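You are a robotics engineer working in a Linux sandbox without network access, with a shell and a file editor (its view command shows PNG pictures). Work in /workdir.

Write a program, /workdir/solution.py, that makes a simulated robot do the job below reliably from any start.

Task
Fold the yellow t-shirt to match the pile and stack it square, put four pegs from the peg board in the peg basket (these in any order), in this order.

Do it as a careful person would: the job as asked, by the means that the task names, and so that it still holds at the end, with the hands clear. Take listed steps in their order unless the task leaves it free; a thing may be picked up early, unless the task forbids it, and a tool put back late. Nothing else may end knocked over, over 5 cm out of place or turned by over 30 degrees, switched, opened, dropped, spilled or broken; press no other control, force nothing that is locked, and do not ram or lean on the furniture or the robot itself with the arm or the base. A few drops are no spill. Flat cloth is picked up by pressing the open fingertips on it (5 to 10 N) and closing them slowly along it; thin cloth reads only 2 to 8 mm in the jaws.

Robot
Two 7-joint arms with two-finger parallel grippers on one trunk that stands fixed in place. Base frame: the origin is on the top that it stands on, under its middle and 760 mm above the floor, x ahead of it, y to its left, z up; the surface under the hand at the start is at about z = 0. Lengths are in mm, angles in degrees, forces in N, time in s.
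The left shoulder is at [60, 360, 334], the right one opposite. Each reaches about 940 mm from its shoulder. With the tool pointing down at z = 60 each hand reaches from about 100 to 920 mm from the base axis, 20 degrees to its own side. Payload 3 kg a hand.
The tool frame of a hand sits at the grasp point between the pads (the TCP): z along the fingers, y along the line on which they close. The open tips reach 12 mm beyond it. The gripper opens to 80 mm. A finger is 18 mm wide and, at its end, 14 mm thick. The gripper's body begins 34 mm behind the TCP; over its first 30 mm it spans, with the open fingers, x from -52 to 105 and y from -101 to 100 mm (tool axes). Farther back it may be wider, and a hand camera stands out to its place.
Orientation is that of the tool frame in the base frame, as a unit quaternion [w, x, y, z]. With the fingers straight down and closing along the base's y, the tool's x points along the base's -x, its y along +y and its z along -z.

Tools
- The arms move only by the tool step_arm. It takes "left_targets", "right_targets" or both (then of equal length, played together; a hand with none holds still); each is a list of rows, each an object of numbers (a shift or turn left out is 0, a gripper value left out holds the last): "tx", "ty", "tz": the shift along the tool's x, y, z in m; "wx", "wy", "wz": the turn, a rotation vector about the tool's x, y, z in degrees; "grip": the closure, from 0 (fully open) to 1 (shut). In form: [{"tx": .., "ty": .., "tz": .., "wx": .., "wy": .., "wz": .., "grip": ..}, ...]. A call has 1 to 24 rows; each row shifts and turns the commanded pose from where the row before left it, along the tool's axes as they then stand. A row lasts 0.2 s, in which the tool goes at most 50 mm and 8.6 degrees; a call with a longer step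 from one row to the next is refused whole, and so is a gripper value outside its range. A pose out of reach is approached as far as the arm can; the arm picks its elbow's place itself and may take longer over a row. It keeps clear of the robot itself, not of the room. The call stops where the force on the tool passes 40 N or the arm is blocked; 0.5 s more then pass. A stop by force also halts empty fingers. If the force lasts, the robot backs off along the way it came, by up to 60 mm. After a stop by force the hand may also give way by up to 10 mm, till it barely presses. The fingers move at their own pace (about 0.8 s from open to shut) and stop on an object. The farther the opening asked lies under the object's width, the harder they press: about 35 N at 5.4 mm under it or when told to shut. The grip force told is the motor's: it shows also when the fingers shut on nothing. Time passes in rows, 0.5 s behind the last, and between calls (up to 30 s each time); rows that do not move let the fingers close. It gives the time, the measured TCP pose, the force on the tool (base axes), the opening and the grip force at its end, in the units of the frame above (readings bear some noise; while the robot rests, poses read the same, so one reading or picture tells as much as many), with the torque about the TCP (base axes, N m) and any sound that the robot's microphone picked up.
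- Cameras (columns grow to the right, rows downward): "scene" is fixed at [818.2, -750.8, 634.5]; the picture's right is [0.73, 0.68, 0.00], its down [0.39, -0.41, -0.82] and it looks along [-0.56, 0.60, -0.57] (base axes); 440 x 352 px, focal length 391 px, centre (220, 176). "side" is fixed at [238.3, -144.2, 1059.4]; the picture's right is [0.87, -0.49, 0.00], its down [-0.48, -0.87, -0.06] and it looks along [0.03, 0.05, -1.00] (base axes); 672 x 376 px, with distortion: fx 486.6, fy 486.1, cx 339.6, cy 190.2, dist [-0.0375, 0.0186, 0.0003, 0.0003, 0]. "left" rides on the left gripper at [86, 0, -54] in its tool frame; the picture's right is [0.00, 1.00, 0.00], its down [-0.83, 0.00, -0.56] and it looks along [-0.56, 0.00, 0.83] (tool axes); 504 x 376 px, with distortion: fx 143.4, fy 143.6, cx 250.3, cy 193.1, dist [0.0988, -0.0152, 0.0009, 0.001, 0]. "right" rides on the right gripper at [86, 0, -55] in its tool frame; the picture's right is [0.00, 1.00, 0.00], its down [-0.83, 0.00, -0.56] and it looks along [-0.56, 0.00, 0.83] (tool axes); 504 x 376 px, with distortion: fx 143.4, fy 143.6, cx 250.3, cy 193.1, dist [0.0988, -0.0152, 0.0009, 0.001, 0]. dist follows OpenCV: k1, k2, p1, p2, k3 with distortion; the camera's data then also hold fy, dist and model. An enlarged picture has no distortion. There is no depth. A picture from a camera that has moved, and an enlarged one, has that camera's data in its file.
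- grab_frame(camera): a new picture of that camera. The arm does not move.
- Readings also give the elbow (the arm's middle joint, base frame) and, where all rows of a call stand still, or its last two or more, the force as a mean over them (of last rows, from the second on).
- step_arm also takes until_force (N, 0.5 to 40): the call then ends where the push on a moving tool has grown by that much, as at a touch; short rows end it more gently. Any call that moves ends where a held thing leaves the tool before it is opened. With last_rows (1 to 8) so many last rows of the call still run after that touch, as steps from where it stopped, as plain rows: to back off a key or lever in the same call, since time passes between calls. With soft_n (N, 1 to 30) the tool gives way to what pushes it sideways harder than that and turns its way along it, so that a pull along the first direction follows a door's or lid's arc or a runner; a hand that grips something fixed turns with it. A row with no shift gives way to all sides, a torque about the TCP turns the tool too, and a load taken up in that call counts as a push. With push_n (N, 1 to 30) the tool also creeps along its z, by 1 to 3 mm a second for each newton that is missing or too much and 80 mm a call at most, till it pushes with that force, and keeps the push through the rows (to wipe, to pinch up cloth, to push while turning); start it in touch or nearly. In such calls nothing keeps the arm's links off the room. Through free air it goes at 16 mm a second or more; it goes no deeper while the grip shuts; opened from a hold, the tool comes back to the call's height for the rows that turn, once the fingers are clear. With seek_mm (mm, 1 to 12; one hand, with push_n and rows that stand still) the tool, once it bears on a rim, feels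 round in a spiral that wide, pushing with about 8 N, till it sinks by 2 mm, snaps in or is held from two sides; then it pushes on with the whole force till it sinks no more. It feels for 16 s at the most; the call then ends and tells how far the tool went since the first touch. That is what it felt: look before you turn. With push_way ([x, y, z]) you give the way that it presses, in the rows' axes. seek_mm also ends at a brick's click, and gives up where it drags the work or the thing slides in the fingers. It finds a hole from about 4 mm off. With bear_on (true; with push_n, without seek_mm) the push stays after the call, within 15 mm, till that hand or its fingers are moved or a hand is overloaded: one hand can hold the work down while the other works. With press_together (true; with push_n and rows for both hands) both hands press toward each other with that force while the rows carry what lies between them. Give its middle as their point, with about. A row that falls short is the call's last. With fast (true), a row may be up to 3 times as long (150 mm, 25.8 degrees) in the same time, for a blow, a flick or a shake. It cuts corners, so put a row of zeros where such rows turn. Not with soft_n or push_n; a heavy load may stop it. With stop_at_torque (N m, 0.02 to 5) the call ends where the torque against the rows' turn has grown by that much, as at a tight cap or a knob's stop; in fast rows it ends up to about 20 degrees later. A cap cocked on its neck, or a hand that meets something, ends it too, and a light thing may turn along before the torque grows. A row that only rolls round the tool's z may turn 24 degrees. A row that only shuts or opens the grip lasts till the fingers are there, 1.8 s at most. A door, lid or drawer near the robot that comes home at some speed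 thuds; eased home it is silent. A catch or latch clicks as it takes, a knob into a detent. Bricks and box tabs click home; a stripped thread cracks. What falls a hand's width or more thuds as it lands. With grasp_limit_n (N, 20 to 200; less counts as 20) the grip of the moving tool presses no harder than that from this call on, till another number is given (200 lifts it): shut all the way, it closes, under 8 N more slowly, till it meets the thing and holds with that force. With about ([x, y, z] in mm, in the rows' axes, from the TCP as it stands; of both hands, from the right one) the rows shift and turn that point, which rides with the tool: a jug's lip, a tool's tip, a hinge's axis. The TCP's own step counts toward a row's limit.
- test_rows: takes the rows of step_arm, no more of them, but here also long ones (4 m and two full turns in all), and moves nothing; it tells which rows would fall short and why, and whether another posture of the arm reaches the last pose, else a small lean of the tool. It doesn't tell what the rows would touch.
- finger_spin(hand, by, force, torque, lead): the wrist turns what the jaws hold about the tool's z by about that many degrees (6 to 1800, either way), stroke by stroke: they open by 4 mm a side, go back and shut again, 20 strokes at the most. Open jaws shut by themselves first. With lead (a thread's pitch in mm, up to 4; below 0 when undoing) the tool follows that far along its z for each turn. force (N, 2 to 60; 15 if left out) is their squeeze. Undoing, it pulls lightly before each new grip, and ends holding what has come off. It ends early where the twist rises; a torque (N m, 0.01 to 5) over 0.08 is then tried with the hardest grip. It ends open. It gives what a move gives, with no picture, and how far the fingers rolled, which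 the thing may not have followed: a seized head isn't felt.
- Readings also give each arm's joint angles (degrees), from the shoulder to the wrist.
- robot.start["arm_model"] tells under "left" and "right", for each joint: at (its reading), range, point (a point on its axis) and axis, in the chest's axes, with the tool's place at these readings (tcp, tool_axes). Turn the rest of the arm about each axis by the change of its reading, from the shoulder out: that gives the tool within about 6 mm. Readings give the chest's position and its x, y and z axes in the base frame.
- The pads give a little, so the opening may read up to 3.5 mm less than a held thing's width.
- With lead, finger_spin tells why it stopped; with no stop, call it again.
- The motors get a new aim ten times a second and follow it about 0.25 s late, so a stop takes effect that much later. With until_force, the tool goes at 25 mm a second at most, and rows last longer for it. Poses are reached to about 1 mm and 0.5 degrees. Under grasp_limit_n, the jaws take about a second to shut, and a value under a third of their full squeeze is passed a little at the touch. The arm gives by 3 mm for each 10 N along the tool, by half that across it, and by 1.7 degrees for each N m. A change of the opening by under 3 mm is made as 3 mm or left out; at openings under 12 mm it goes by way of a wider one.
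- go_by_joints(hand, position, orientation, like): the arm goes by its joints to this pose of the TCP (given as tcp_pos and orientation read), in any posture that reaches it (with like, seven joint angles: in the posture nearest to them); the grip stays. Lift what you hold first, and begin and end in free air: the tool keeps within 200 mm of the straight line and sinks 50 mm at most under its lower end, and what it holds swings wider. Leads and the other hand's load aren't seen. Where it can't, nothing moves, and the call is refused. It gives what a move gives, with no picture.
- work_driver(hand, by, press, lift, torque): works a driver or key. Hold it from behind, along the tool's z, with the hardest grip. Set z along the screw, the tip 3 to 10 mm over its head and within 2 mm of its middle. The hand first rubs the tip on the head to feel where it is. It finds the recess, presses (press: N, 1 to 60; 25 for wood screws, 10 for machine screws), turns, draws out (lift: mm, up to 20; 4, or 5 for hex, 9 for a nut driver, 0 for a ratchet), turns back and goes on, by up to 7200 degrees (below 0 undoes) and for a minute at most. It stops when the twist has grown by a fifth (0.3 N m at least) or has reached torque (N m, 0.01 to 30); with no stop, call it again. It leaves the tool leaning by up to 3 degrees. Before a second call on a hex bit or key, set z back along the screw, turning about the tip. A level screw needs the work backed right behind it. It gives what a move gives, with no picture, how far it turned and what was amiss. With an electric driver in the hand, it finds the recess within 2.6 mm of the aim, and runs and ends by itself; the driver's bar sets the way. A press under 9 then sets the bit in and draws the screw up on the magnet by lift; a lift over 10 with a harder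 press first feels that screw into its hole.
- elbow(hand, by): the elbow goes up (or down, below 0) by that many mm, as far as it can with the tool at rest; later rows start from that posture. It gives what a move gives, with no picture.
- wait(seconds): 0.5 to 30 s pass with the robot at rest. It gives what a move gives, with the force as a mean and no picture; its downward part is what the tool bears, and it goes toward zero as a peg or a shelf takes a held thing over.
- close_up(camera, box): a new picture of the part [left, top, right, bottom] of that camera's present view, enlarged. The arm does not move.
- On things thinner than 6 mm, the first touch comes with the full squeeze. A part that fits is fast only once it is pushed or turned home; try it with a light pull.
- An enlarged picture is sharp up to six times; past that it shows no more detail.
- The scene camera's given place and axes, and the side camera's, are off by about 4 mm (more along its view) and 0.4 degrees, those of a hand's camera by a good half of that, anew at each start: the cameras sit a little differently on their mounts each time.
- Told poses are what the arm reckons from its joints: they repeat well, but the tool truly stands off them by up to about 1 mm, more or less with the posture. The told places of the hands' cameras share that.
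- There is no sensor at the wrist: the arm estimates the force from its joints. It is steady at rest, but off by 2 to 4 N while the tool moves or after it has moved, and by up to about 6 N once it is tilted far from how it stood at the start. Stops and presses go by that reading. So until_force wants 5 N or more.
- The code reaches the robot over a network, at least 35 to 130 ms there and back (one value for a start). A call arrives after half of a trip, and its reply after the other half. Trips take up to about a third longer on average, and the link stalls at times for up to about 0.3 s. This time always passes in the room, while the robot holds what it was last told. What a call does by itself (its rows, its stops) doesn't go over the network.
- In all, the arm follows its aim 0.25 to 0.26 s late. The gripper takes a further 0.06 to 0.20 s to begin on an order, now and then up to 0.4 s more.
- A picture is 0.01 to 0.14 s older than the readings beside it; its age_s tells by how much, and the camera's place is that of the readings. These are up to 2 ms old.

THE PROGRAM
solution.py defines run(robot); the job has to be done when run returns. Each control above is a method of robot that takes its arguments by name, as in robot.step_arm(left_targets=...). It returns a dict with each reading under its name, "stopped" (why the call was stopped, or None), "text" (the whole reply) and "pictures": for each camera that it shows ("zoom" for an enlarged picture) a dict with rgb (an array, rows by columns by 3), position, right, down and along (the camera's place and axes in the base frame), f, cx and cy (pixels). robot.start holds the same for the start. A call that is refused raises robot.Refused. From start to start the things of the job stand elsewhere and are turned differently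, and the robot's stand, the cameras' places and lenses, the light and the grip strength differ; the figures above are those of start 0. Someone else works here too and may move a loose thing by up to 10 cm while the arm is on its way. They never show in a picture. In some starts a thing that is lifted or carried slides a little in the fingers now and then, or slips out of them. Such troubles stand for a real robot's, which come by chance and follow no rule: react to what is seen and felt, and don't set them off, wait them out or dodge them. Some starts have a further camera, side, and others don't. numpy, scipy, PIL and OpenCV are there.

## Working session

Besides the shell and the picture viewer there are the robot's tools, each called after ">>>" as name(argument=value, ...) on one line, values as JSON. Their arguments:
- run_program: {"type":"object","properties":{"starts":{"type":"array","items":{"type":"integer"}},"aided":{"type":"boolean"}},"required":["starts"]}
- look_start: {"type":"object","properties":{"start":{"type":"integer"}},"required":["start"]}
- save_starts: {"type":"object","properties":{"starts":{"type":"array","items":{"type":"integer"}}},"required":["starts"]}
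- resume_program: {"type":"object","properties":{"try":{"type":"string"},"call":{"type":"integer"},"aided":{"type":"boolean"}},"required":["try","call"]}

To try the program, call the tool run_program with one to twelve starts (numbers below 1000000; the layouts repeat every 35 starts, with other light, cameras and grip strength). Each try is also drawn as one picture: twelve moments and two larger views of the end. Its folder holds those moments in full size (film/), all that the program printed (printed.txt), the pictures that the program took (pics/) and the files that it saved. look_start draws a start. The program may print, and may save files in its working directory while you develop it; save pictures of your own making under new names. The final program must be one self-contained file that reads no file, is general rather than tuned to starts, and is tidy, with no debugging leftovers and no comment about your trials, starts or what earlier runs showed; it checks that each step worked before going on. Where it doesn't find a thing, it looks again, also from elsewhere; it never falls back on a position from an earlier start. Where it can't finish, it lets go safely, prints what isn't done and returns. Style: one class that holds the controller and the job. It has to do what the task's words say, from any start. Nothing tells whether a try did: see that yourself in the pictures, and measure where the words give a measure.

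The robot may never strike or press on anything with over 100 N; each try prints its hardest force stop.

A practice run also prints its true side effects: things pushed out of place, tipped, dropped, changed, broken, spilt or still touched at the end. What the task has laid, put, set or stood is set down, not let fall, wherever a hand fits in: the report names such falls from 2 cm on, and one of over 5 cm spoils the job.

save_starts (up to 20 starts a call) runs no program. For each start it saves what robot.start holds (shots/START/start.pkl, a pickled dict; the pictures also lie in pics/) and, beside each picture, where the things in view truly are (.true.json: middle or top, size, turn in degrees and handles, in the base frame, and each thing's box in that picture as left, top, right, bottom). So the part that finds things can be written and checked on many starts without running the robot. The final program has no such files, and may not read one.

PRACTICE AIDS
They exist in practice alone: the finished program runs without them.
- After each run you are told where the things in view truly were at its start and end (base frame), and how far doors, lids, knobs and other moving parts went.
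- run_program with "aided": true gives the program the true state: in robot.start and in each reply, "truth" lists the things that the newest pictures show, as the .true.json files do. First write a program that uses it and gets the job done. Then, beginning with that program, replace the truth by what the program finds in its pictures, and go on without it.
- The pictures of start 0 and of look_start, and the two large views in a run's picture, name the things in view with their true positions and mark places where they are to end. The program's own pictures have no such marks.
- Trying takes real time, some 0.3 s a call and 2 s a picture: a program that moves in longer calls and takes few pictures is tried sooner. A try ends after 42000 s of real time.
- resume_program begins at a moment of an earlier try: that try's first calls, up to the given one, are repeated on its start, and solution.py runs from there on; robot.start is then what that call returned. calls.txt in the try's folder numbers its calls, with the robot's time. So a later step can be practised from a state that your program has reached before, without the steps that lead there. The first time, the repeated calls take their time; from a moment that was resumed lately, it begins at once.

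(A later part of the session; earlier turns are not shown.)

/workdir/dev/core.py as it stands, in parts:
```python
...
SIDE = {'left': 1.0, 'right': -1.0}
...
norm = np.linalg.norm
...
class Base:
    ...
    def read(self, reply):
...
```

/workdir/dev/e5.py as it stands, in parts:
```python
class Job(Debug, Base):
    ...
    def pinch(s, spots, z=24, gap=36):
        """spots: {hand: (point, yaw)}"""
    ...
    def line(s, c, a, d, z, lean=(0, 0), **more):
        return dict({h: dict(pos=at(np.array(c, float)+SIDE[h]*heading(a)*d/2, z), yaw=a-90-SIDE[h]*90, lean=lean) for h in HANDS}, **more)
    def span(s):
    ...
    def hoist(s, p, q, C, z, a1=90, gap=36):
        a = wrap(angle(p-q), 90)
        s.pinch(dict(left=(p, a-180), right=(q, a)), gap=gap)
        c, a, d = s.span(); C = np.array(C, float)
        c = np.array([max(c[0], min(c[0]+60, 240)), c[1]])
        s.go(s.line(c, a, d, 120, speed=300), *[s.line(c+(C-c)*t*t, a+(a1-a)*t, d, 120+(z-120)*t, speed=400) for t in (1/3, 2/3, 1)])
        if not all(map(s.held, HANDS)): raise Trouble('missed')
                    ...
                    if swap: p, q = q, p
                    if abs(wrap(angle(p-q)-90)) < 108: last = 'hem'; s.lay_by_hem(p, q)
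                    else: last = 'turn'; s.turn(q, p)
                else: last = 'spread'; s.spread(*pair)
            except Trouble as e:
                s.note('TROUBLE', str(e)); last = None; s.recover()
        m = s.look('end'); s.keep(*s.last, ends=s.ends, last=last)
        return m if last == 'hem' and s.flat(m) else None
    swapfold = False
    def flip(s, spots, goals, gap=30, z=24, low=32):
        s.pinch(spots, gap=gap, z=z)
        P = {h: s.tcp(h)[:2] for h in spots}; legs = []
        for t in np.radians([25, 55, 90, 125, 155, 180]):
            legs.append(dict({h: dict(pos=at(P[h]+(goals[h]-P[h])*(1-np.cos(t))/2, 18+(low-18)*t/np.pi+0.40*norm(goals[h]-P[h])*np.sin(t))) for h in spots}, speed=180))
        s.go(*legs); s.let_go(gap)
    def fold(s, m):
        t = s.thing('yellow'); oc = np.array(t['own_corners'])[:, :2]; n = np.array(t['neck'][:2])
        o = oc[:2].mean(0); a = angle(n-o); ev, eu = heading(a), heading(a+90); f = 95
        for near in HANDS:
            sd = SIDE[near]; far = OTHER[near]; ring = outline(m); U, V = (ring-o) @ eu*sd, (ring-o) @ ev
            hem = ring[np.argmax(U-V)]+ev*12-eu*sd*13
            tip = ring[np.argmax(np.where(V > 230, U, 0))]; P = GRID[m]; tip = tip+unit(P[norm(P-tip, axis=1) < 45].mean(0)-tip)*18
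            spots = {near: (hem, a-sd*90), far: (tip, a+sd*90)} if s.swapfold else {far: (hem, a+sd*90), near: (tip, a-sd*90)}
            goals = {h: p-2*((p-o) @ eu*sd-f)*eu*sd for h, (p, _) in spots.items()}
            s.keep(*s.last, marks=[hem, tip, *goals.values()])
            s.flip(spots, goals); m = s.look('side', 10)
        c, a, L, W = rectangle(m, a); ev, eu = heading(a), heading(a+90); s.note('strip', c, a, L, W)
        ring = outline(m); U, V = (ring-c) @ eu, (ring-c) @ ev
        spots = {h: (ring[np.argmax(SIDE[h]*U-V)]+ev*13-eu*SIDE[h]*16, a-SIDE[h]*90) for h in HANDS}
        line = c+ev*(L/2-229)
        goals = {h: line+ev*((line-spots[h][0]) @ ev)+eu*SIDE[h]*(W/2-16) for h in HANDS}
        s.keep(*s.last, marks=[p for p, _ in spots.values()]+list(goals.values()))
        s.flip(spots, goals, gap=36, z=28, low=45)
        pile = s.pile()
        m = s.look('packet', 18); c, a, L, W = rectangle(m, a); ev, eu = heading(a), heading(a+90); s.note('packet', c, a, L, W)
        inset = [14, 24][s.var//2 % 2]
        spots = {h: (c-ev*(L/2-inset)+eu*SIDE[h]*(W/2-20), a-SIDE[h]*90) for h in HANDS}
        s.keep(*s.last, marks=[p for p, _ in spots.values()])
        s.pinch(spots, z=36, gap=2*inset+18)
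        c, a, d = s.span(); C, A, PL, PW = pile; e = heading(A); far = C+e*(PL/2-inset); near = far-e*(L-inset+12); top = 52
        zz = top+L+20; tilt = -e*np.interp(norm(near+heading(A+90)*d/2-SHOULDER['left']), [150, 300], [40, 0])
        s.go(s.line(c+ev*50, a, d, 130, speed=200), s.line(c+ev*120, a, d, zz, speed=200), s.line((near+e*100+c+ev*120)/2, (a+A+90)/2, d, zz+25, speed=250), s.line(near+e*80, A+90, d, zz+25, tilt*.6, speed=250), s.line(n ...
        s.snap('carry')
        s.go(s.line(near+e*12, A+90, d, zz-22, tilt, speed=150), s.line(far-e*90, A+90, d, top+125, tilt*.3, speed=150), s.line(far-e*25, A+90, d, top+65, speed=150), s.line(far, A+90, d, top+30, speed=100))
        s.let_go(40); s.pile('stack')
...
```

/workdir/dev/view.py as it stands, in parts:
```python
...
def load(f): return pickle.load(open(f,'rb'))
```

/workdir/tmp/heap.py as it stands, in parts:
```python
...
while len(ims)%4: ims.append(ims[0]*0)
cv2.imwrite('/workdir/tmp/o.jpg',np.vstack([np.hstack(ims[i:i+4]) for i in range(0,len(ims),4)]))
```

```bash
cd /workdir; python - <<'E'
s=open('dev/e5.py').read()
def rep(a,b):
    global s
    assert a in s,a
    s=s.replace(a,b)
rep("yaw=a-90-SIDE[h]*90, lean=lean)","yaw=a-90-SIDE[h]*(90-s.toe), lean=lean)")
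rep("        s.pinch(dict(left=(p, a-180), right=(q, a)), gap=gap)","        s.toe = 52 if norm(p-q) > 250 and max(p[0], q[0]) < 235 else 0\n        s.pinch(dict(left=(p, a-180+s.toe), right=(q, a-s.toe)), gap=gap)")
rep("    swapfold = False\n","    swapfold = False; toe = 0\n")
rep("        inset = [14, 24][s.var//2 % 2]","        inset = [14, 24][s.var//2 % 2]; s.toe = 0")
open('dev/e5.py','w').write(s)
E
cat dev/core.py dev/dbg.py dev/e5.py > solution.py; python tmp/dry5.py 0 2>&1 | cut -c1-200; python - <<'E'
import pickle,numpy as np
P=np.array([pickle.load(open(f'/workdir/shots/{s}/start.pkl','rb'))['pictures']['scene']['position'] for s in range(40)]); print(P.min(0),P.max(0))
for s in range(0,40,3):
    d=pickle.load(open(f'/workdir/shots/{s}/start.pkl','rb')); print(s,np.round(d['left_tcp_pos']),np.round(d['right_tcp_pos']),np.round(d['pictures']['scene']['position']))
E
```

```text
== 9 572.0 -170.0 244.0
(array([298.05422053, 131.49050892]), array([417.53349267,  -1.77458448])) [[312.0, -13.0, 1.0], [309.0, 39.0, 1.0], [308.0, 137.0, 1.0], [387.0, -16.0, 1.0]]
t 24.550000000000004
(array([354.00087989, -22.25562382]), array([508.98644028, 264.39390236]))
t 65.95000000000002
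t 105.55000000000003
t 169.45
== 1 626.0 -310.0 184.0
(array([ 448.94035117, -135.08937772]), array([327.9886267 ,  25.11671348])) [[439.0, -65.0, 2.0], [384.0, -71.0, 1.0], [332.0, 29.0, 1.0], [428.0, -148.0, 1.0]]
t 23.950000000000006
t 43.650000000000006
t 82.85000000000001
t 146.95
== 26 624.0 -192.0 250.0
(array([398.30449308, -51.15692096]), array([284.0217238 ,  80.31630698])) [[392.0, 93.0, 1.0], [395.0, 41.0, 1.0], [396.0, -57.0, 1.0], [317.0, 96.0, 1.0]]
t 24.55
(array([401.15571118, 112.87121665]), array([ 455.21599376, -190.58941351]))
t 66.15
t 105.75000000000001
CLOSE fold 23 arms L0 R4 [array([241., 485., 309.]), array([215., 338., 309.])]
CLOSE fold 22 arms L0 R4 [array([247., 484., 293.]), array([221., 337., 293.])]
t 168.84999999999997
== 4 572.0 -240.0 252.0
(array([ 346.88860104, -109.02323976]), array([229.89752036,  27.9776378 ])) [[342.0, 43.0, 1.0], [345.0, -9.0, 1.0], [346.0, -107.0, 1.0], [267.0, 46.0, 1.0]]
t 23.950000000000003
(array([284.42799089, 133.92304399]), array([ 515.97753938, -225.52802008]))
t 61.95000000000001
t 100.94999999999999
t 164.04999999999995
[-139.7 -959.   608.4] [1490.1  865.1 1204.2]
0 [666.   6. 303.] [ 389. -472.  351.] [ 818. -751.  634.]
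3 [596. -97. 311.] [ 476. -507.  316.] [1316.  -79.  907.]
6 [535.  44. 343.] [ 477. -473.  283.] [ 941. -317.  947.]
9 [558. -45. 344.] [ 399. -476.  363.] [  -2. -777.  678.]
12 [567. -60. 281.] [ 350. -543.  341.] [ 933. -759. 1097.]
15 [554. -78. 328.] [ 396. -542.  260.] [499. 402. 761.]
18 [530. -18. 291.] [ 462. -487.  310.] [ -36. -853. 1204.]
21 [574. -58. 286.] [ 400. -457.  341.] [  87. -666.  842.]
24 [558. -50. 340.] [ 448. -527.  368.] [570. 498. 608.]
27 [559.  44. 341.] [ 462. -514.  371.] [1189.  126.  747.]
30 [484. -29. 295.] [ 374. -572.  264.] [1055. -396.  662.]
33 [557. -55. 333.] [ 362. -380.  341.] [ 186. -959.  630.]
36 [485. -23. 282.] [ 428. -465.  370.] [1018.  171.  646.]
39 [654. 144. 354.] [ 404. -387.  369.] [487. 865. 756.]
```

>>> run_program(starts=[0,1,2,3,4,6,9,10,21,24,26,31], aided=true)

```text
start 0: the program ran to its end; ended at 141 s after 60 calls; force stops 0; side effects: none; picture: runs/008_start0/film.png
truly, at the start (base frame, mm): yellow t-shirt middle [336.0, 53.0, 30.0], its own corners (two of the hem, then the upper outer ends) [[265.0, 45.0, 2.0], [320.0, 51.0, 1.0], [372.0, -49.0, 1.0], [276.0, 128.0, 1.0]], the middle of its top edge [423.0, 26.0, 4.0], 20% lying open; peg middle [274.0, -243.0, 18.0], turned 88.0 degrees; peg basket top [488.0, -311.0, 5.0], turned 89.0 degrees; peg middle [320.0, -246.0, 18.0], turned 83.0 degrees; peg middle [366.0, -249.0, 18.0], turned 90.0 degrees; peg middle [228.0, -240.0, 18.0], turned 81.0 degrees; peg basket middle [488.0, -311.0, 25.0], turned 89.0 degrees; peg board middle [297.0, -245.0, 5.0], turned 86.0 degrees
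truly, at the end (base frame, mm): yellow t-shirt middle [465.0, 5.0, 10.0], its own corners (two of the hem, then the upper outer ends) [[339.0, 205.0, 5.0], [507.0, 212.0, 9.0], [493.0, -74.0, 1.0], [308.0, -84.0, 1.0]], the middle of its top edge [491.0, -188.0, 5.0], 65% lying open; peg middle [274.0, -243.0, 18.0], turned 88.0 degrees; peg basket top [488.0, -311.0, 5.0], turned 89.0 degrees; peg middle [320.0, -246.0, 18.0], turned 83.0 degrees; peg middle [366.0, -249.0, 18.0], turned 90.0 degrees; peg middle [228.0, -240.0, 18.0], turned 81.0 degrees; peg basket middle [488.0, -311.0, 25.0], turned 89.0 degrees; peg board middle [297.0, -245.0, 5.0], turned 86.0 degrees

start 1: the program ran to its end; ended at 182 s after 79 calls; force stops 0; side effects: none; picture: runs/008_start1/film.png
truly, at the start (base frame, mm): yellow t-shirt middle [368.0, -72.0, 30.0], its own corners (two of the hem, then the upper outer ends) [[439.0, -65.0, 2.0], [384.0, -71.0, 1.0], [332.0, 29.0, 1.0], [428.0, -148.0, 1.0]], the middle of its top edge [281.0, -46.0, 4.0], 20% lying open; peg middle [328.0, -394.0, 18.0], turned 97.0 degrees; peg basket top [540.0, -424.0, 5.0], turned 80.0 degrees; peg middle [374.0, -390.0, 18.0], turned 92.0 degrees; peg middle [419.0, -386.0, 18.0], turned 99.0 degrees; peg middle [282.0, -398.0, 18.0], turned 90.0 degrees; peg board middle [351.0, -392.0, 5.0], turned 95.0 degrees; peg basket middle [540.0, -424.0, 25.0], turned 80.0 degrees
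truly, at the end (base frame, mm): yellow t-shirt middle [396.0, 278.0, 62.0], its own corners (two of the hem, then the upper outer ends) [[370.0, 197.0, 34.0], [357.0, 384.0, 66.0], [337.0, 299.0, 53.0], [332.0, 234.0, 53.0]], the middle of its top edge [276.0, 256.0, 29.0], 33% lying open; peg middle [328.0, -394.0, 18.0], turned 97.0 degrees; peg basket top [540.0, -424.0, 5.0], turned 80.0 degrees; peg middle [374.0, -390.0, 18.0], turned 92.0 degrees; peg middle [419.0, -386.0, 18.0], turned 99.0 degrees; peg middle [282.0, -398.0, 18.0], turned 90.0 degrees; peg board middle [351.0, -392.0, 5.0], turned 95.0 degrees; peg basket middle [540.0, -424.0, 25.0], turned 80.0 degrees; folded blue t-shirt middle [394.0, 300.0, 41.0], turned 105.0 degrees
truly, parts that move: wooden tea box lid turns from 0 (shut) to 105 (open) degrees: -0 at the start, -0 to -0 on the way, -0 at the end

start 2: the program ran to its end; ended at 155 s after 58 calls; force stops 0; side effects: none; picture: runs/008_start2/film.png
truly, at the start (base frame, mm): yellow t-shirt middle [386.0, -47.0, 30.0], its own corners (two of the hem, then the upper outer ends) [[315.0, -55.0, 2.0], [370.0, -49.0, 1.0], [422.0, -149.0, 1.0], [326.0, 28.0, 1.0]], the middle of its top edge [473.0, -74.0, 4.0], 20% lying open; peg middle [248.0, -344.0, 16.0], turned -82.0 degrees; peg basket top [553.0, -372.0, 5.0], turned 89.0 degrees; peg middle [314.0, -383.0, 18.0], turned 56.0 degrees; peg middle [322.0, -506.0, 8.0], turned 147.0 degrees; peg middle [351.0, -410.0, 18.0], turned 51.0 degrees; peg board middle [332.0, -396.0, 5.0], turned 54.0 degrees; peg basket middle [553.0, -372.0, 25.0], turned 89.0 degrees
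truly, at the end (base frame, mm): yellow t-shirt middle [381.0, -49.0, 11.0], its own corners (two of the hem, then the upper outer ends) [[169.0, -139.0, 11.0], [208.0, -8.0, 37.0], [495.0, -47.0, 9.0], [463.0, -73.0, 26.0]], the middle of its top edge [580.0, -33.0, 3.0], 44% lying open; peg middle [248.0, -344.0, 16.0], turned -82.0 degrees; peg basket top [553.0, -372.0, 5.0], turned 89.0 degrees; peg middle [314.0, -383.0, 18.0], turned 56.0 degrees; peg middle [322.0, -506.0, 8.0], turned 147.0 degrees; peg middle [351.0, -410.0, 18.0], turned 51.0 degrees; peg board middle [332.0, -396.0, 5.0], turned 54.0 degrees; folded blue t-shirt middle [391.0, 307.0, 41.0], turned 89.0 degrees; folded white t-shirt middle [389.0, 314.0, 20.0], turned 87.0 degrees; linen board middle [391.0, 310.0, 5.0], turned 88.0 degrees; peg basket middle [553.0, -372.0, 25.0], turned 89.0 degrees
crash

start 3: the program ran to its end; ended at 100 s after 49 calls; force stops 0; side effects: none; picture: runs/008_start3/film.png
truly, at the start (base frame, mm): yellow t-shirt middle [368.0, -72.0, 30.0], its own corners (two of the hem, then the upper outer ends) [[439.0, -65.0, 2.0], [384.0, -71.0, 1.0], [332.0, 29.0, 1.0], [428.0, -148.0, 1.0]], the middle of its top edge [281.0, -46.0, 4.0], 20% lying open; peg middle [359.0, -342.0, 18.0], turned 99.0 degrees; peg basket top [537.0, -384.0, 5.0], turned 81.0 degrees; peg middle [314.0, -352.0, 18.0], turned 104.0 degrees; peg middle [404.0, -333.0, 18.0], turned 106.0 degrees; peg middle [272.0, -408.0, 18.0], turned -99.0 degrees; peg basket middle [537.0, -384.0, 25.0], turned 81.0 degrees; peg board middle [337.0, -347.0, 5.0], turned 102.0 degrees
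truly, at the end (base frame, mm): yellow t-shirt middle [473.0, -22.0, 18.0], its own corners (two of the hem, then the upper outer ends) [[545.0, -116.0, 12.0], [577.0, 5.0, 23.0], [512.0, -41.0, 8.0], [459.0, -49.0, 13.0]], the middle of its top edge [589.0, -42.0, 2.0], 21% lying open; peg middle [359.0, -342.0, 18.0], turned 99.0 degrees; peg basket top [537.0, -384.0, 5.0], turned 81.0 degrees; peg middle [314.0, -352.0, 18.0], turned 104.0 degrees; peg middle [404.0, -333.0, 18.0], turned 106.0 degrees; peg middle [272.0, -408.0, 18.0], turned -99.0 degrees; folded blue t-shirt middle [413.0, 332.0, 41.0], turned 79.0 degrees; peg board middle [337.0, -347.0, 5.0], turned 102.0 degrees; folded white t-shirt middle [413.0, 343.0, 20.0], turned 78.0 degrees; linen board middle [413.0, 335.0, 5.0], turned 78.0 degrees; peg basket middle [537.0, -384.0, 25.0], turned 81.0 degrees
truly, parts that move: wooden tea box lid turns from 0 (shut) to 105 (open) degrees: -0 at the start, -0 to -0 on the way, -0 at the end
crash

start 4: the program ran to its end; ended at 138 s after 58 calls; force stops 0; side effects: none; picture: runs/008_start4/film.png
truly, at the start (base frame, mm): yellow t-shirt middle [326.0, 6.0, 30.0], its own corners (two of the hem, then the upper outer ends) [[342.0, 43.0, 1.0], [345.0, -9.0, 1.0], [346.0, -107.0, 1.0], [267.0, 46.0, 1.0]], the middle of its top edge [340.0, -13.0, 46.0], 20% lying open; peg middle [271.0, -302.0, 18.0], turned 84.0 degrees; peg basket top [490.0, -370.0, 5.0], turned 84.0 degrees; peg middle [317.0, -309.0, 18.0], turned 79.0 degrees; peg middle [204.0, -263.0, 17.0], turned 175.0 degrees; peg middle [362.0, -316.0, 18.0], turned 86.0 degrees; peg basket middle [490.0, -370.0, 25.0], turned 84.0 degrees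; peg board middle [294.0, -306.0, 5.0], turned 82.0 degrees; folded blue t-shirt middle [370.0, 366.0, 41.0], turned 104.0 degrees; folded white t-shirt middle [366.0, 364.0, 20.0], turned 103.0 degrees
truly, at the end (base frame, mm): yellow t-shirt middle [469.0, -18.0, 12.0], its own corners (two of the hem, then the upper outer ends) [[375.0, 80.0, 4.0], [493.0, 180.0, 8.0], [312.0, 83.0, 7.0], [515.0, -186.0, 1.0]], the middle of its top edge [402.0, -159.0, 2.0], 50% lying open; peg middle [271.0, -302.0, 18.0], turned 84.0 degrees; peg basket top [490.0, -370.0, 5.0], turned 84.0 degrees; peg middle [317.0, -309.0, 18.0], turned 79.0 degrees; peg middle [204.0, -263.0, 17.0], turned 175.0 degrees; peg middle [362.0, -316.0, 18.0], turned 86.0 degrees; peg basket middle [490.0, -370.0, 25.0], turned 84.0 degrees; peg board middle [294.0, -306.0, 5.0], turned 82.0 degrees
truly, parts that move: wooden tea box lid turns from 0 (shut) to 105 (open) degrees: -0 at the start, -0 to -0 on the way, -0 at the end

start 6: the program ran to its end; ended at 168 s after 68 calls; force stops 0; side effects: none; picture: runs/008_start6/film.png
truly, at the start (base frame, mm): yellow t-shirt middle [378.0, -75.0, 30.0], its own corners (two of the hem, then the upper outer ends) [[362.0, -113.0, 1.0], [359.0, -61.0, 1.0], [358.0, 37.0, 1.0], [437.0, -116.0, 1.0]], the middle of its top edge [364.0, -57.0, 46.0], 20% lying open; peg middle [380.0, -388.0, 18.0], turned 88.0 degrees; peg basket top [535.0, -385.0, 5.0], turned 92.0 degrees; peg middle [335.0, -389.0, 18.0], turned 93.0 degrees; peg middle [426.0, -387.0, 18.0], turned 95.0 degrees; peg middle [264.0, -371.0, 18.0], turned -44.0 degrees; peg basket middle [535.0, -385.0, 25.0], turned 92.0 degrees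; peg board middle [357.0, -389.0, 5.0], turned 91.0 degrees; folded blue t-shirt middle [432.0, 319.0, 41.0], turned 108.0 degrees; folded white t-shirt middle [428.0, 321.0, 20.0], turned 107.0 degrees; linen board middle [431.0, 322.0, 5.0], turned 108.0 degrees
truly, at the end (base frame, mm): yellow t-shirt middle [349.0, 343.0, 52.0], its own corners (two of the hem, then the upper outer ends) [[323.0, 258.0, 37.0], [554.0, 286.0, 59.0], [298.0, 334.0, 58.0], [208.0, 268.0, 3.0]], the middle of its top edge [316.0, 384.0, 26.0], 36% lying open; peg middle [380.0, -388.0, 18.0], turned 88.0 degrees; peg basket top [535.0, -385.0, 5.0], turned 92.0 degrees; peg middle [335.0, -389.0, 18.0], turned 93.0 degrees; peg middle [426.0, -387.0, 18.0], turned 95.0 degrees; peg middle [264.0, -371.0, 18.0], turned -44.0 degrees; peg board middle [357.0, -389.0, 5.0], turned 91.0 degrees; peg basket middle [535.0, -385.0, 25.0], turned 92.0 degrees; folded blue t-shirt middle [432.0, 319.0, 41.0], turned 108.0 degrees
truly, parts that move: wooden tea box lid turns from 0 (shut) to 105 (open) degrees: -0 at the start, -0 to -0 on the way, -0 at the end

start 9: the program ran to its end; ended at 215 s after 79 calls; force stops 0; side effects: child tee is still touched; picture: runs/008_start9/film.png
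truly, at the start (base frame, mm): yellow t-shirt middle [328.0, 24.0, 30.0], its own corners (two of the hem, then the upper outer ends) [[312.0, -13.0, 1.0], [309.0, 39.0, 1.0], [308.0, 137.0, 1.0], [387.0, -16.0, 1.0]], the middle of its top edge [314.0, 43.0, 46.0], 20% lying open; peg middle [356.0, -240.0, 18.0], turned 102.0 degrees; peg basket top [491.0, -280.0, 5.0], turned 97.0 degrees; peg middle [311.0, -247.0, 18.0], turned 95.0 degrees; peg middle [254.0, -325.0, 18.0], turned -172.0 degrees; peg middle [265.0, -253.0, 18.0], turned 100.0 degrees; peg basket middle [491.0, -280.0, 25.0], turned 97.0 degrees; peg board middle [288.0, -250.0, 5.0], turned 98.0 degrees
truly, at the end (base frame, mm): yellow t-shirt middle [207.0, 427.0, 134.0], its own corners (two of the hem, then the upper outer ends) [[154.0, 513.0, 134.0], [193.0, 507.0, 74.0], [259.0, 296.0, 36.0], [205.0, 481.0, 44.0]], the middle of its top edge [215.0, 359.0, 53.0], 20% lying open; peg middle [356.0, -240.0, 18.0], turned 102.0 degrees; peg basket top [491.0, -280.0, 5.0], turned 97.0 degrees; peg middle [311.0, -247.0, 18.0], turned 95.0 degrees; peg middle [254.0, -325.0, 18.0], turned -172.0 degrees; peg middle [265.0, -253.0, 18.0], turned 100.0 degrees; folded blue t-shirt middle [320.0, 387.0, 41.0], turned 73.0 degrees; folded white t-shirt middle [321.0, 393.0, 20.0], turned 72.0 degrees; linen board middle [321.0, 390.0, 5.0], turned 72.0 degrees; wooden tea box lid middle [200.0, 714.0, 71.0], turned to -0.0 degrees (shut 0.0, open 105.0); wooden tea box middle [200.0, 715.0, 34.0], turned 0.0 degrees
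truly, parts that move: wooden tea box lid turns from 0 (shut) to 105 (open) degrees: -0 at the start, -0 to -0 on the way, -0 at the end
crash

start 10: the program ran to its end; ended at 137 s after 59 calls; force stops 0; side effects: none; picture: runs/008_start10/film.png
truly, at the start (base frame, mm): yellow t-shirt middle [376.0, 56.0, 30.0], its own corners (two of the hem, then the upper outer ends) [[392.0, 93.0, 1.0], [395.0, 41.0, 1.0], [396.0, -57.0, 1.0], [317.0, 96.0, 1.0]], the middle of its top edge [390.0, 37.0, 46.0], 20% lying open; peg middle [323.0, -299.0, 18.0], turned 87.0 degrees; peg basket top [542.0, -275.0, 5.0], turned 79.0 degrees; peg middle [409.0, -267.0, 18.0], turned 85.0 degrees; peg middle [279.0, -383.0, 8.0], turned -3.0 degrees; peg middle [368.0, -303.0, 18.0], turned 82.0 degrees; peg board middle [345.0, -301.0, 5.0], turned 85.0 degrees; peg basket middle [542.0, -275.0, 25.0], turned 79.0 degrees
truly, at the end (base frame, mm): yellow t-shirt middle [402.0, 14.0, 6.0], its own corners (two of the hem, then the upper outer ends) [[214.0, -150.0, 2.0], [172.0, 95.0, 6.0], [463.0, 195.0, 1.0], [496.0, -125.0, 1.0]], the middle of its top edge [598.0, 38.0, 2.0], 87% lying open; peg middle [323.0, -299.0, 18.0], turned 87.0 degrees; peg basket top [541.0, -279.0, 5.0], turned 78.0 degrees; peg middle [409.0, -267.0, 18.0], turned 85.0 degrees; peg middle [279.0, -383.0, 8.0], turned -3.0 degrees; peg middle [368.0, -303.0, 18.0], turned 82.0 degrees; peg board middle [345.0, -301.0, 5.0], turned 85.0 degrees; peg basket middle [541.0, -279.0, 25.0], turned 78.0 degrees

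start 21: the program ran to its end; ended at 137 s after 57 calls; force stops 0; side effects: none; picture: runs/008_start21/film.png
truly, at the start (base frame, mm): yellow t-shirt middle [378.0, 25.0, 30.0], its own corners (two of the hem, then the upper outer ends) [[362.0, -13.0, 1.0], [359.0, 39.0, 1.0], [358.0, 137.0, 1.0], [437.0, -16.0, 1.0]], the middle of its top edge [364.0, 43.0, 46.0], 20% lying open; peg middle [312.0, -292.0, 18.0], turned 84.0 degrees; peg basket top [525.0, -323.0, 5.0], turned 83.0 degrees; peg middle [260.0, -379.0, 8.0], turned -14.0 degrees; peg middle [357.0, -299.0, 18.0], turned 79.0 degrees; peg middle [403.0, -305.0, 18.0], turned 86.0 degrees; peg basket middle [525.0, -323.0, 25.0], turned 83.0 degrees; peg board middle [334.0, -295.0, 5.0], turned 82.0 degrees
truly, at the end (base frame, mm): yellow t-shirt middle [349.0, 16.0, 18.0], its own corners (two of the hem, then the upper outer ends) [[488.0, 44.0, 29.0], [246.0, 17.0, 32.0], [494.0, 45.0, 4.0], [358.0, 49.0, 6.0]], the middle of its top edge [341.0, -75.0, 17.0], 28% lying open; peg middle [312.0, -292.0, 18.0], turned 84.0 degrees; peg basket top [525.0, -323.0, 5.0], turned 83.0 degrees; peg middle [260.0, -379.0, 8.0], turned -14.0 degrees; peg middle [357.0, -299.0, 18.0], turned 79.0 degrees; peg middle [403.0, -305.0, 18.0], turned 86.0 degrees; peg board middle [334.0, -295.0, 5.0], turned 82.0 degrees; peg basket middle [525.0, -323.0, 25.0], turned 83.0 degrees

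start 24: the program ran to its end; ended at 168 s after 65 calls; force stops 1, the hardest at 51 N; side effects: child tee is still touched; picture: runs/008_start24/film.png
truly, at the start (base frame, mm): yellow t-shirt middle [318.0, -22.0, 30.0], its own corners (two of the hem, then the upper outer ends) [[389.0, -15.0, 2.0], [334.0, -21.0, 1.0], [282.0, 79.0, 1.0], [378.0, -98.0, 1.0]], the middle of its top edge [231.0, 4.0, 4.0], 20% lying open; peg middle [218.0, -322.0, 18.0], turned -72.0 degrees; peg basket top [489.0, -353.0, 5.0], turned 83.0 degrees; peg middle [370.0, -338.0, 18.0], turned 98.0 degrees; peg middle [278.0, -344.0, 18.0], turned 96.0 degrees; peg middle [324.0, -341.0, 18.0], turned 91.0 degrees; peg basket middle [489.0, -353.0, 25.0], turned 83.0 degrees; peg board middle [301.0, -343.0, 5.0], turned 94.0 degrees
truly, at the end (base frame, mm): yellow t-shirt middle [364.0, -53.0, 10.0], its own corners (two of the hem, then the upper outer ends) [[169.0, -173.0, 9.0], [154.0, 6.0, 10.0], [478.0, -56.0, 8.0], [446.0, -49.0, 28.0]], the middle of its top edge [565.0, -43.0, 4.0], 42% lying open; peg middle [218.0, -322.0, 18.0], turned -72.0 degrees; peg basket top [489.0, -353.0, 5.0], turned 83.0 degrees; peg middle [370.0, -338.0, 18.0], turned 98.0 degrees; peg middle [278.0, -344.0, 18.0], turned 96.0 degrees; peg middle [324.0, -341.0, 18.0], turned 91.0 degrees; peg board middle [301.0, -343.0, 5.0], turned 94.0 degrees; peg basket middle [489.0, -353.0, 25.0], turned 83.0 degrees; folded blue t-shirt middle [369.0, 343.0, 41.0], turned 121.0 degrees; linen board middle [367.0, 345.0, 5.0], turned 120.0 degrees; folded white t-shirt middle [366.0, 350.0, 20.0], turned 120.0 degrees
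crash

start 26: the program ran to its end; ended at 133 s after 51 calls; force stops 2, the hardest at 54 N; side effects: none; picture: runs/008_start26/film.png
truly, at the start (base frame, mm): yellow t-shirt middle [376.0, 56.0, 30.0], its own corners (two of the hem, then the upper outer ends) [[392.0, 93.0, 1.0], [395.0, 41.0, 1.0], [396.0, -57.0, 1.0], [317.0, 96.0, 1.0]], the middle of its top edge [390.0, 37.0, 46.0], 20% lying open; peg middle [322.0, -297.0, 18.0], turned 96.0 degrees; peg basket top [549.0, -271.0, 5.0], turned 87.0 degrees; peg middle [368.0, -294.0, 18.0], turned 91.0 degrees; peg middle [276.0, -300.0, 18.0], turned 89.0 degrees; peg middle [429.0, -259.0, 18.0], turned 108.0 degrees; peg basket middle [549.0, -271.0, 25.0], turned 87.0 degrees; peg board middle [345.0, -296.0, 5.0], turned 94.0 degrees
truly, at the end (base frame, mm): yellow t-shirt middle [543.0, 26.0, 11.0], its own corners (two of the hem, then the upper outer ends) [[597.0, -148.0, 28.0], [427.0, -137.0, 2.0], [431.0, 140.0, 3.0], [464.0, 50.0, 13.0]], the middle of its top edge [609.0, 244.0, 20.0], 50% lying open; peg middle [322.0, -297.0, 18.0], turned 96.0 degrees; peg basket top [549.0, -271.0, 5.0], turned 87.0 degrees; peg middle [368.0, -294.0, 18.0], turned 91.0 degrees; peg middle [276.0, -300.0, 18.0], turned 89.0 degrees; peg middle [429.0, -259.0, 18.0], turned 108.0 degrees; peg board middle [345.0, -296.0, 5.0], turned 94.0 degrees; peg basket middle [549.0, -271.0, 25.0], turned 87.0 degrees

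start 31: the program ran to its end; ended at 97 s after 45 calls; force stops 0; side effects: none; picture: runs/008_start31/film.png
truly, at the start (base frame, mm): yellow t-shirt middle [328.0, -26.0, 30.0], its own corners (two of the hem, then the upper outer ends) [[312.0, -63.0, 1.0], [309.0, -11.0, 1.0], [308.0, 87.0, 1.0], [387.0, -66.0, 1.0]], the middle of its top edge [314.0, -7.0, 46.0], 20% lying open; peg middle [367.0, -361.0, 18.0], turned 81.0 degrees; peg basket top [496.0, -344.0, 5.0], turned 95.0 degrees; peg middle [323.0, -296.0, 18.0], turned 81.0 degrees; peg middle [277.0, -292.0, 18.0], turned 86.0 degrees; peg middle [231.0, -287.0, 18.0], turned 79.0 degrees; peg basket middle [496.0, -344.0, 25.0], turned 95.0 degrees; peg board middle [300.0, -294.0, 5.0], turned 84.0 degrees
truly, at the end (base frame, mm): yellow t-shirt middle [399.0, 17.0, 6.0], its own corners (two of the hem, then the upper outer ends) [[270.0, -185.0, 20.0], [545.0, -191.0, 6.0], [531.0, 80.0, 29.0], [243.0, 92.0, 1.0]], the middle of its top edge [396.0, 205.0, 2.0], 86% lying open; peg middle [367.0, -361.0, 18.0], turned 81.0 degrees; peg basket top [496.0, -344.0, 5.0], turned 95.0 degrees; peg middle [323.0, -296.0, 18.0], turned 81.0 degrees; peg middle [277.0, -292.0, 18.0], turned 86.0 degrees; peg middle [231.0, -287.0, 18.0], turned 79.0 degrees; peg basket middle [496.0, -344.0, 25.0], turned 95.0 degrees; peg board middle [300.0, -294.0, 5.0], turned 84.0 degrees
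```

```bash
cd /workdir; for s in 0 1 2 3 4 6 9 10 21 24 26 31; do echo == $s $(ls runs/008_start$s/*.jpg | xargs -n1 basename | sed 's/.jpg//' | tr '\n' ' '); grep -E "TROUBLE|Error|Trouble|refused|joints|var" runs/008_start$s/log.txt | cut -c1-200; done
```

```text
== 0 01_survey 02_c0 03_c1 04_c2 05_hang 06_c3 07_hang 08_c4 09_hang 10_c5 11_end
    var 8
[1050| 50.1] joints right R 245 -65 140 (-0 0 0) F -0 0 0 w29.7 g0 j-13/40
== 1 01_survey 02_c0 03_c1 04_hang 05_c2 06_hang 07_c3 08_hang 09_c4 10_c4 11_side 12_side 13_pile 14_packet 15_carry 16_stack 17_stack
    var 4
[1683|103.6] joints left L 479 150 140 (-0 0 -0) F 0 1 -1 w29.8 g0 j7/6
[1925|123.4] joints left L 160 -110 140 (-0 1 -0) F 1 0 -1 w30.2 g0 j8/-7
[2667|181.7] joints left L 380 290 480 (0 -0 -0) F 2 -1 -2 w40.2 g0 j-38/0
== 2 01_survey 02_c0 03_c1 04_c2 05_hang 06_c3 07_hang 08_c4 09_c4 10_side 11_side
    var 1
[2149|128.9] joints left L 185 -188 140 (-0 -0 0) F 1 1 1 w30.2 g0 j19/-12
[2155|131.9] joints right R 474 -214 140 (-0 -0 0) F -1 0 0 w29.6 g0 j3/9
    raise Trouble('an arm fell short of its goal')
<run_path>.Trouble: an arm fell short of its goal
== 3 01_survey 02_c0 03_c1 04_hang 05_c2 06_c2 07_side 08_side 09_pile 10_packet
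    var 6
[1690| 99.5] joints left L 414 40 158 (-4 6 -18) F 2 -5 39 w66.0 g0 j4/1
[1692|100.3] joints left L 414 40 158 (-4 6 -18) F 2 -5 38 w66.0 g0 j4/1
    raise Trouble('a hand cannot get to its place')
<run_path>.Trouble: a hand cannot get to its place
== 4 01_survey 02_c0 03_c1 04_c2 05_c3 06_c4 07_c5 08_end
    var 8
[ 836| 49.4] joints left L 547 170 140 (0 -0 0) F 1 -1 0 w30.2 g0 j13/12
    TROUBLE missed
[1204| 74.4] joints left L 252 -7 140 (-0 -0 -0) F 0 -2 1 w35.8 g0 j-1/5
[1213| 78.1] joints right R 486 29 139 (-0 -0 1) F 1 0 0 w35.8 g0 j20/5
    TROUBLE stopped in row 11 (right hand): the held thing left the tool; the commanded pose is now the measured one
    TROUBLE missed
== 6 01_survey 02_c0 03_c1 04_hang 05_c2 06_hang 07_c3 08_c3 09_side 10_side 11_pile 12_packet 13_carry 14_stack 15_stack
    var 2
[1651| 98.3] joints left L 188 -150 140 (-0 0 0) F -2 0 2 w29.7 g0 j14/14
[1660|102.2] joints right R 469 -231 140 (0 0 0) F 0 -1 1 w30.5 g0 j2/-9
[2604|168.2] joints left L 380 290 480 (0 -0 0) F -0 -1 2 w40.5 g0 j-38/0
== 9 01_survey 02_c0 03_c1 04_c2 05_c3 06_c4 07_hang 08_end 09_end 10_side 11_side 12_pile 13_packet
    var 1
[2632|159.9] joints right R 458 -145 140 (-0 1 -0) F -1 -0 2 w29.7 g0 j5/3
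[2825|178.4] joints left L 340 29 560 (-0 -1 -0) F -3 0 -1 w30.3 g0 j-13/26
[2828|180.3] joints right R 399 -400 340 (1 -0 0) F -1 1 1 w29.7 g0 j-37/-1
    raise Trouble('an arm fell short of its goal')
<run_path>.Trouble: an arm fell short of its goal
== 10 01_survey 02_c0 03_c1 04_c2 05_c3 06_c4 07_hang 08_c5 09_hang 10_end
    var 10
== 21 01_survey 02_c0 03_c1 04_c2 05_c3 06_c4 07_c5 08_end
    var 8
    TROUBLE missed
[1425| 73.8] joints right R 355 -91 140 (0 -0 0) F 2 -1 -1 w36.0 g0 j-2/5
[1797| 96.9] joints left L 230 71 140 (-0 0 0) F -2 -2 2 w36.2 g0 j-15/40
    TROUBLE missed
== 24 01_survey 02_c0 03_c1 04_c2 05_hang 06_c3 07_c4 08_hang 09_c5 10_c5 11_side 12_side
    var 9
    raise Trouble(stopped)
<run_path>.Trouble: stopped in row 5 (right hand): the force on the tool passed its limit at 51 N (the readings are from after the stop); the commanded pose is now the measured one
== 26 01_survey 02_c0 03_c1 04_hang 05_c2 06_c3 07_c4 08_c5 09_end
    var 5
    TROUBLE stopped in row 3 (left hand): the force on the tool passed its limit at 47 N (the readings are from after the stop); the commanded pose is now the measured one
    TROUBLE stopped in row 5 (left hand): the force on the tool passed its limit at 54 N (the readings are from after the stop); the commanded pose is now the measured one
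    TROUBLE missed
== 31 01_survey 02_c0 03_c1 04_c2 05_c3 06_c4 07_c5 08_c6 09_end
    var 7
[ 677| 35.0] joints right R 242 58 140 (-0 -0 0) F 0 -1 1 w35.8 g0 j4/6
    TROUBLE stopped in row 6 (left hand): the arm was blocked (arm near the other arm); the commanded pose is now the measured one
    TROUBLE stopped in row 6 (left hand): the arm was blocked (arm near the other arm); the commanded pose is now the measured one
    TROUBLE stopped in row 6 (left hand): the arm was blocked (arm near the other arm); the commanded pose is now the measured one
    refused right it found no way there; nothing moved
    refused right it found no way there; nothing moved
    TROUBLE a hand cannot get to its place
[1133| 90.2] joints left L 340 -1 560 (0 -0 -0) F 1 -2 -1 w39.5 g0 j-8/22
    TROUBLE stopped in row 6 (left hand): the arm was blocked (arm near the other arm); the commanded pose is now the measured one
```

```bash
cd /workdir; cat > mo2.py <<'E'
import sys,glob,cv2,numpy as np,os
# usage: mo2.py run scale pattern starts...   one row a start
run,sc,pat=sys.argv[1],float(sys.argv[2]),sys.argv[3].split(','); rows=[]
for s in sys.argv[4:]:
    ims=[]
    for f in sorted(glob.glob(f'runs/{run}_start{s}/[0-9]*.jpg')):
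        n=os.path.basename(f)[:-4]
        if not any(n[3:].startswith(p) for p in pat): continue
        im=cv2.imread(f); im=cv2.resize(im,None,fx=sc*320/im.shape[0],fy=sc*320/im.shape[0],interpolation=cv2.INTER_AREA); cv2.putText(im,f'{s} {n}',(3,12),0,.45,(0,255,0),1); ims.append(im)
    if ims: rows.append(np.hstack(ims))
w=max(r.shape[1] for r in rows)
cv2.imwrite('tmp/o.jpg',np.vstack([cv2.copyMakeBorder(r,0,0,0,w-r.shape[1],0) for r in rows]))
E
python mo2.py 008 0.85 c0,c1,c2,c3,c4,c5,c6,end 0 1 2 3 24 6
```

```text
(no output)
```

View /workdir/tmp/o.jpg

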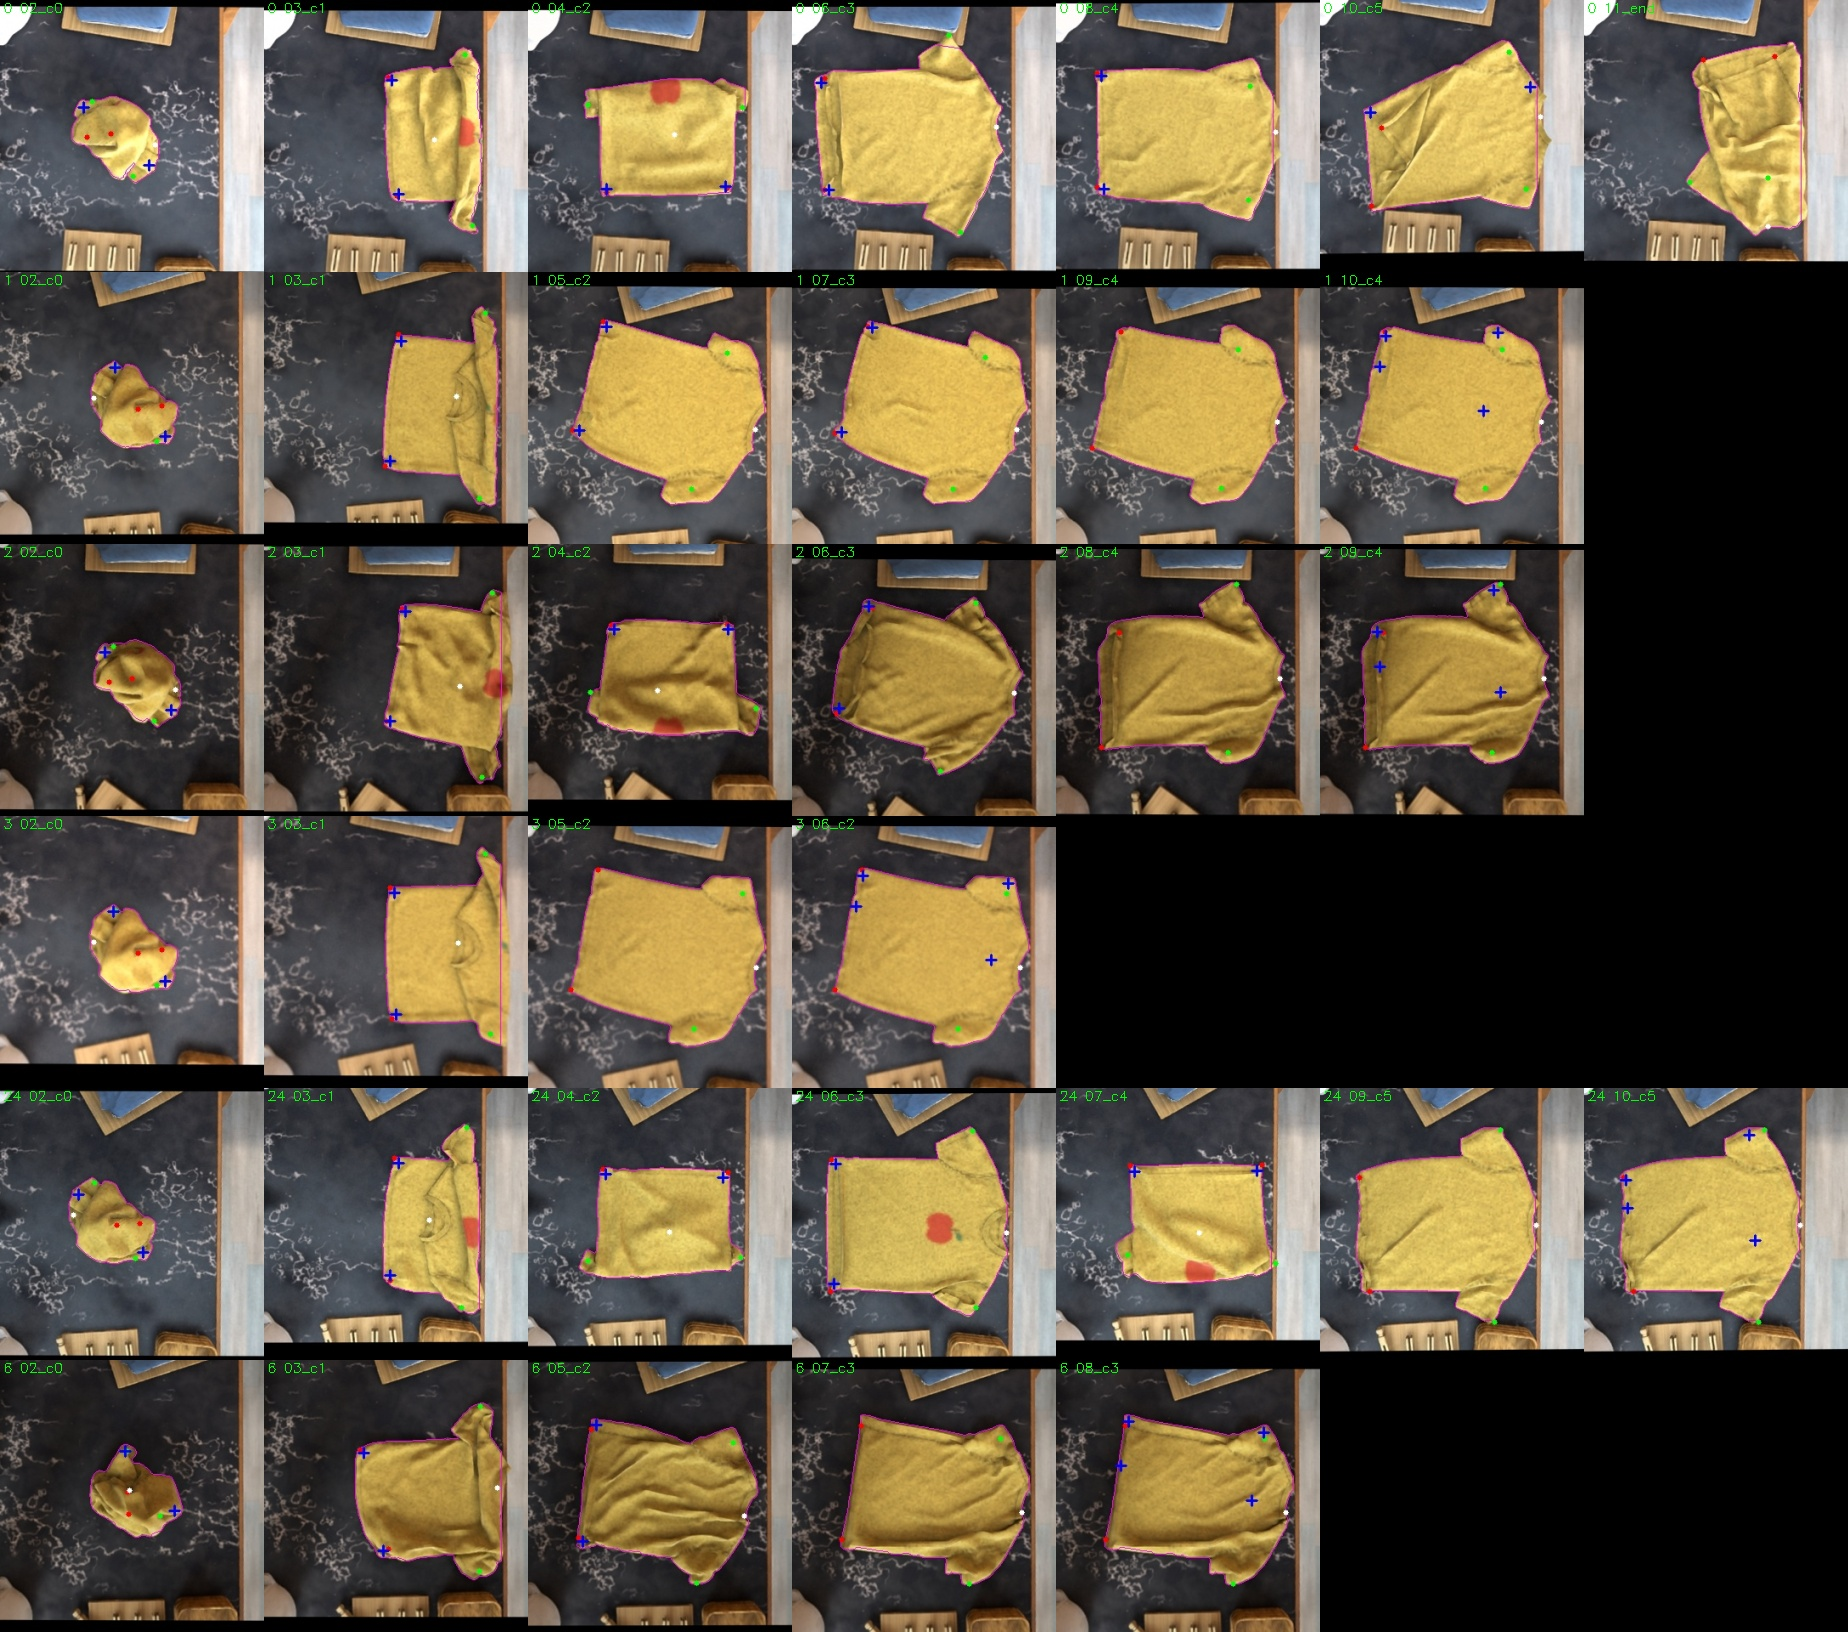

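```bash
cd /workdir; python mo2.py 008 0.8 c0,c1,c2,c3,c4,c5,c6,end 4 9 10 21 26 31; cp tmp/o.jpg tmp/o1.jpg; python mo2.py 008 0.9 side,packet,carry,stack,pile 1 2 3 6 9 24
```

```text
(no output)
```

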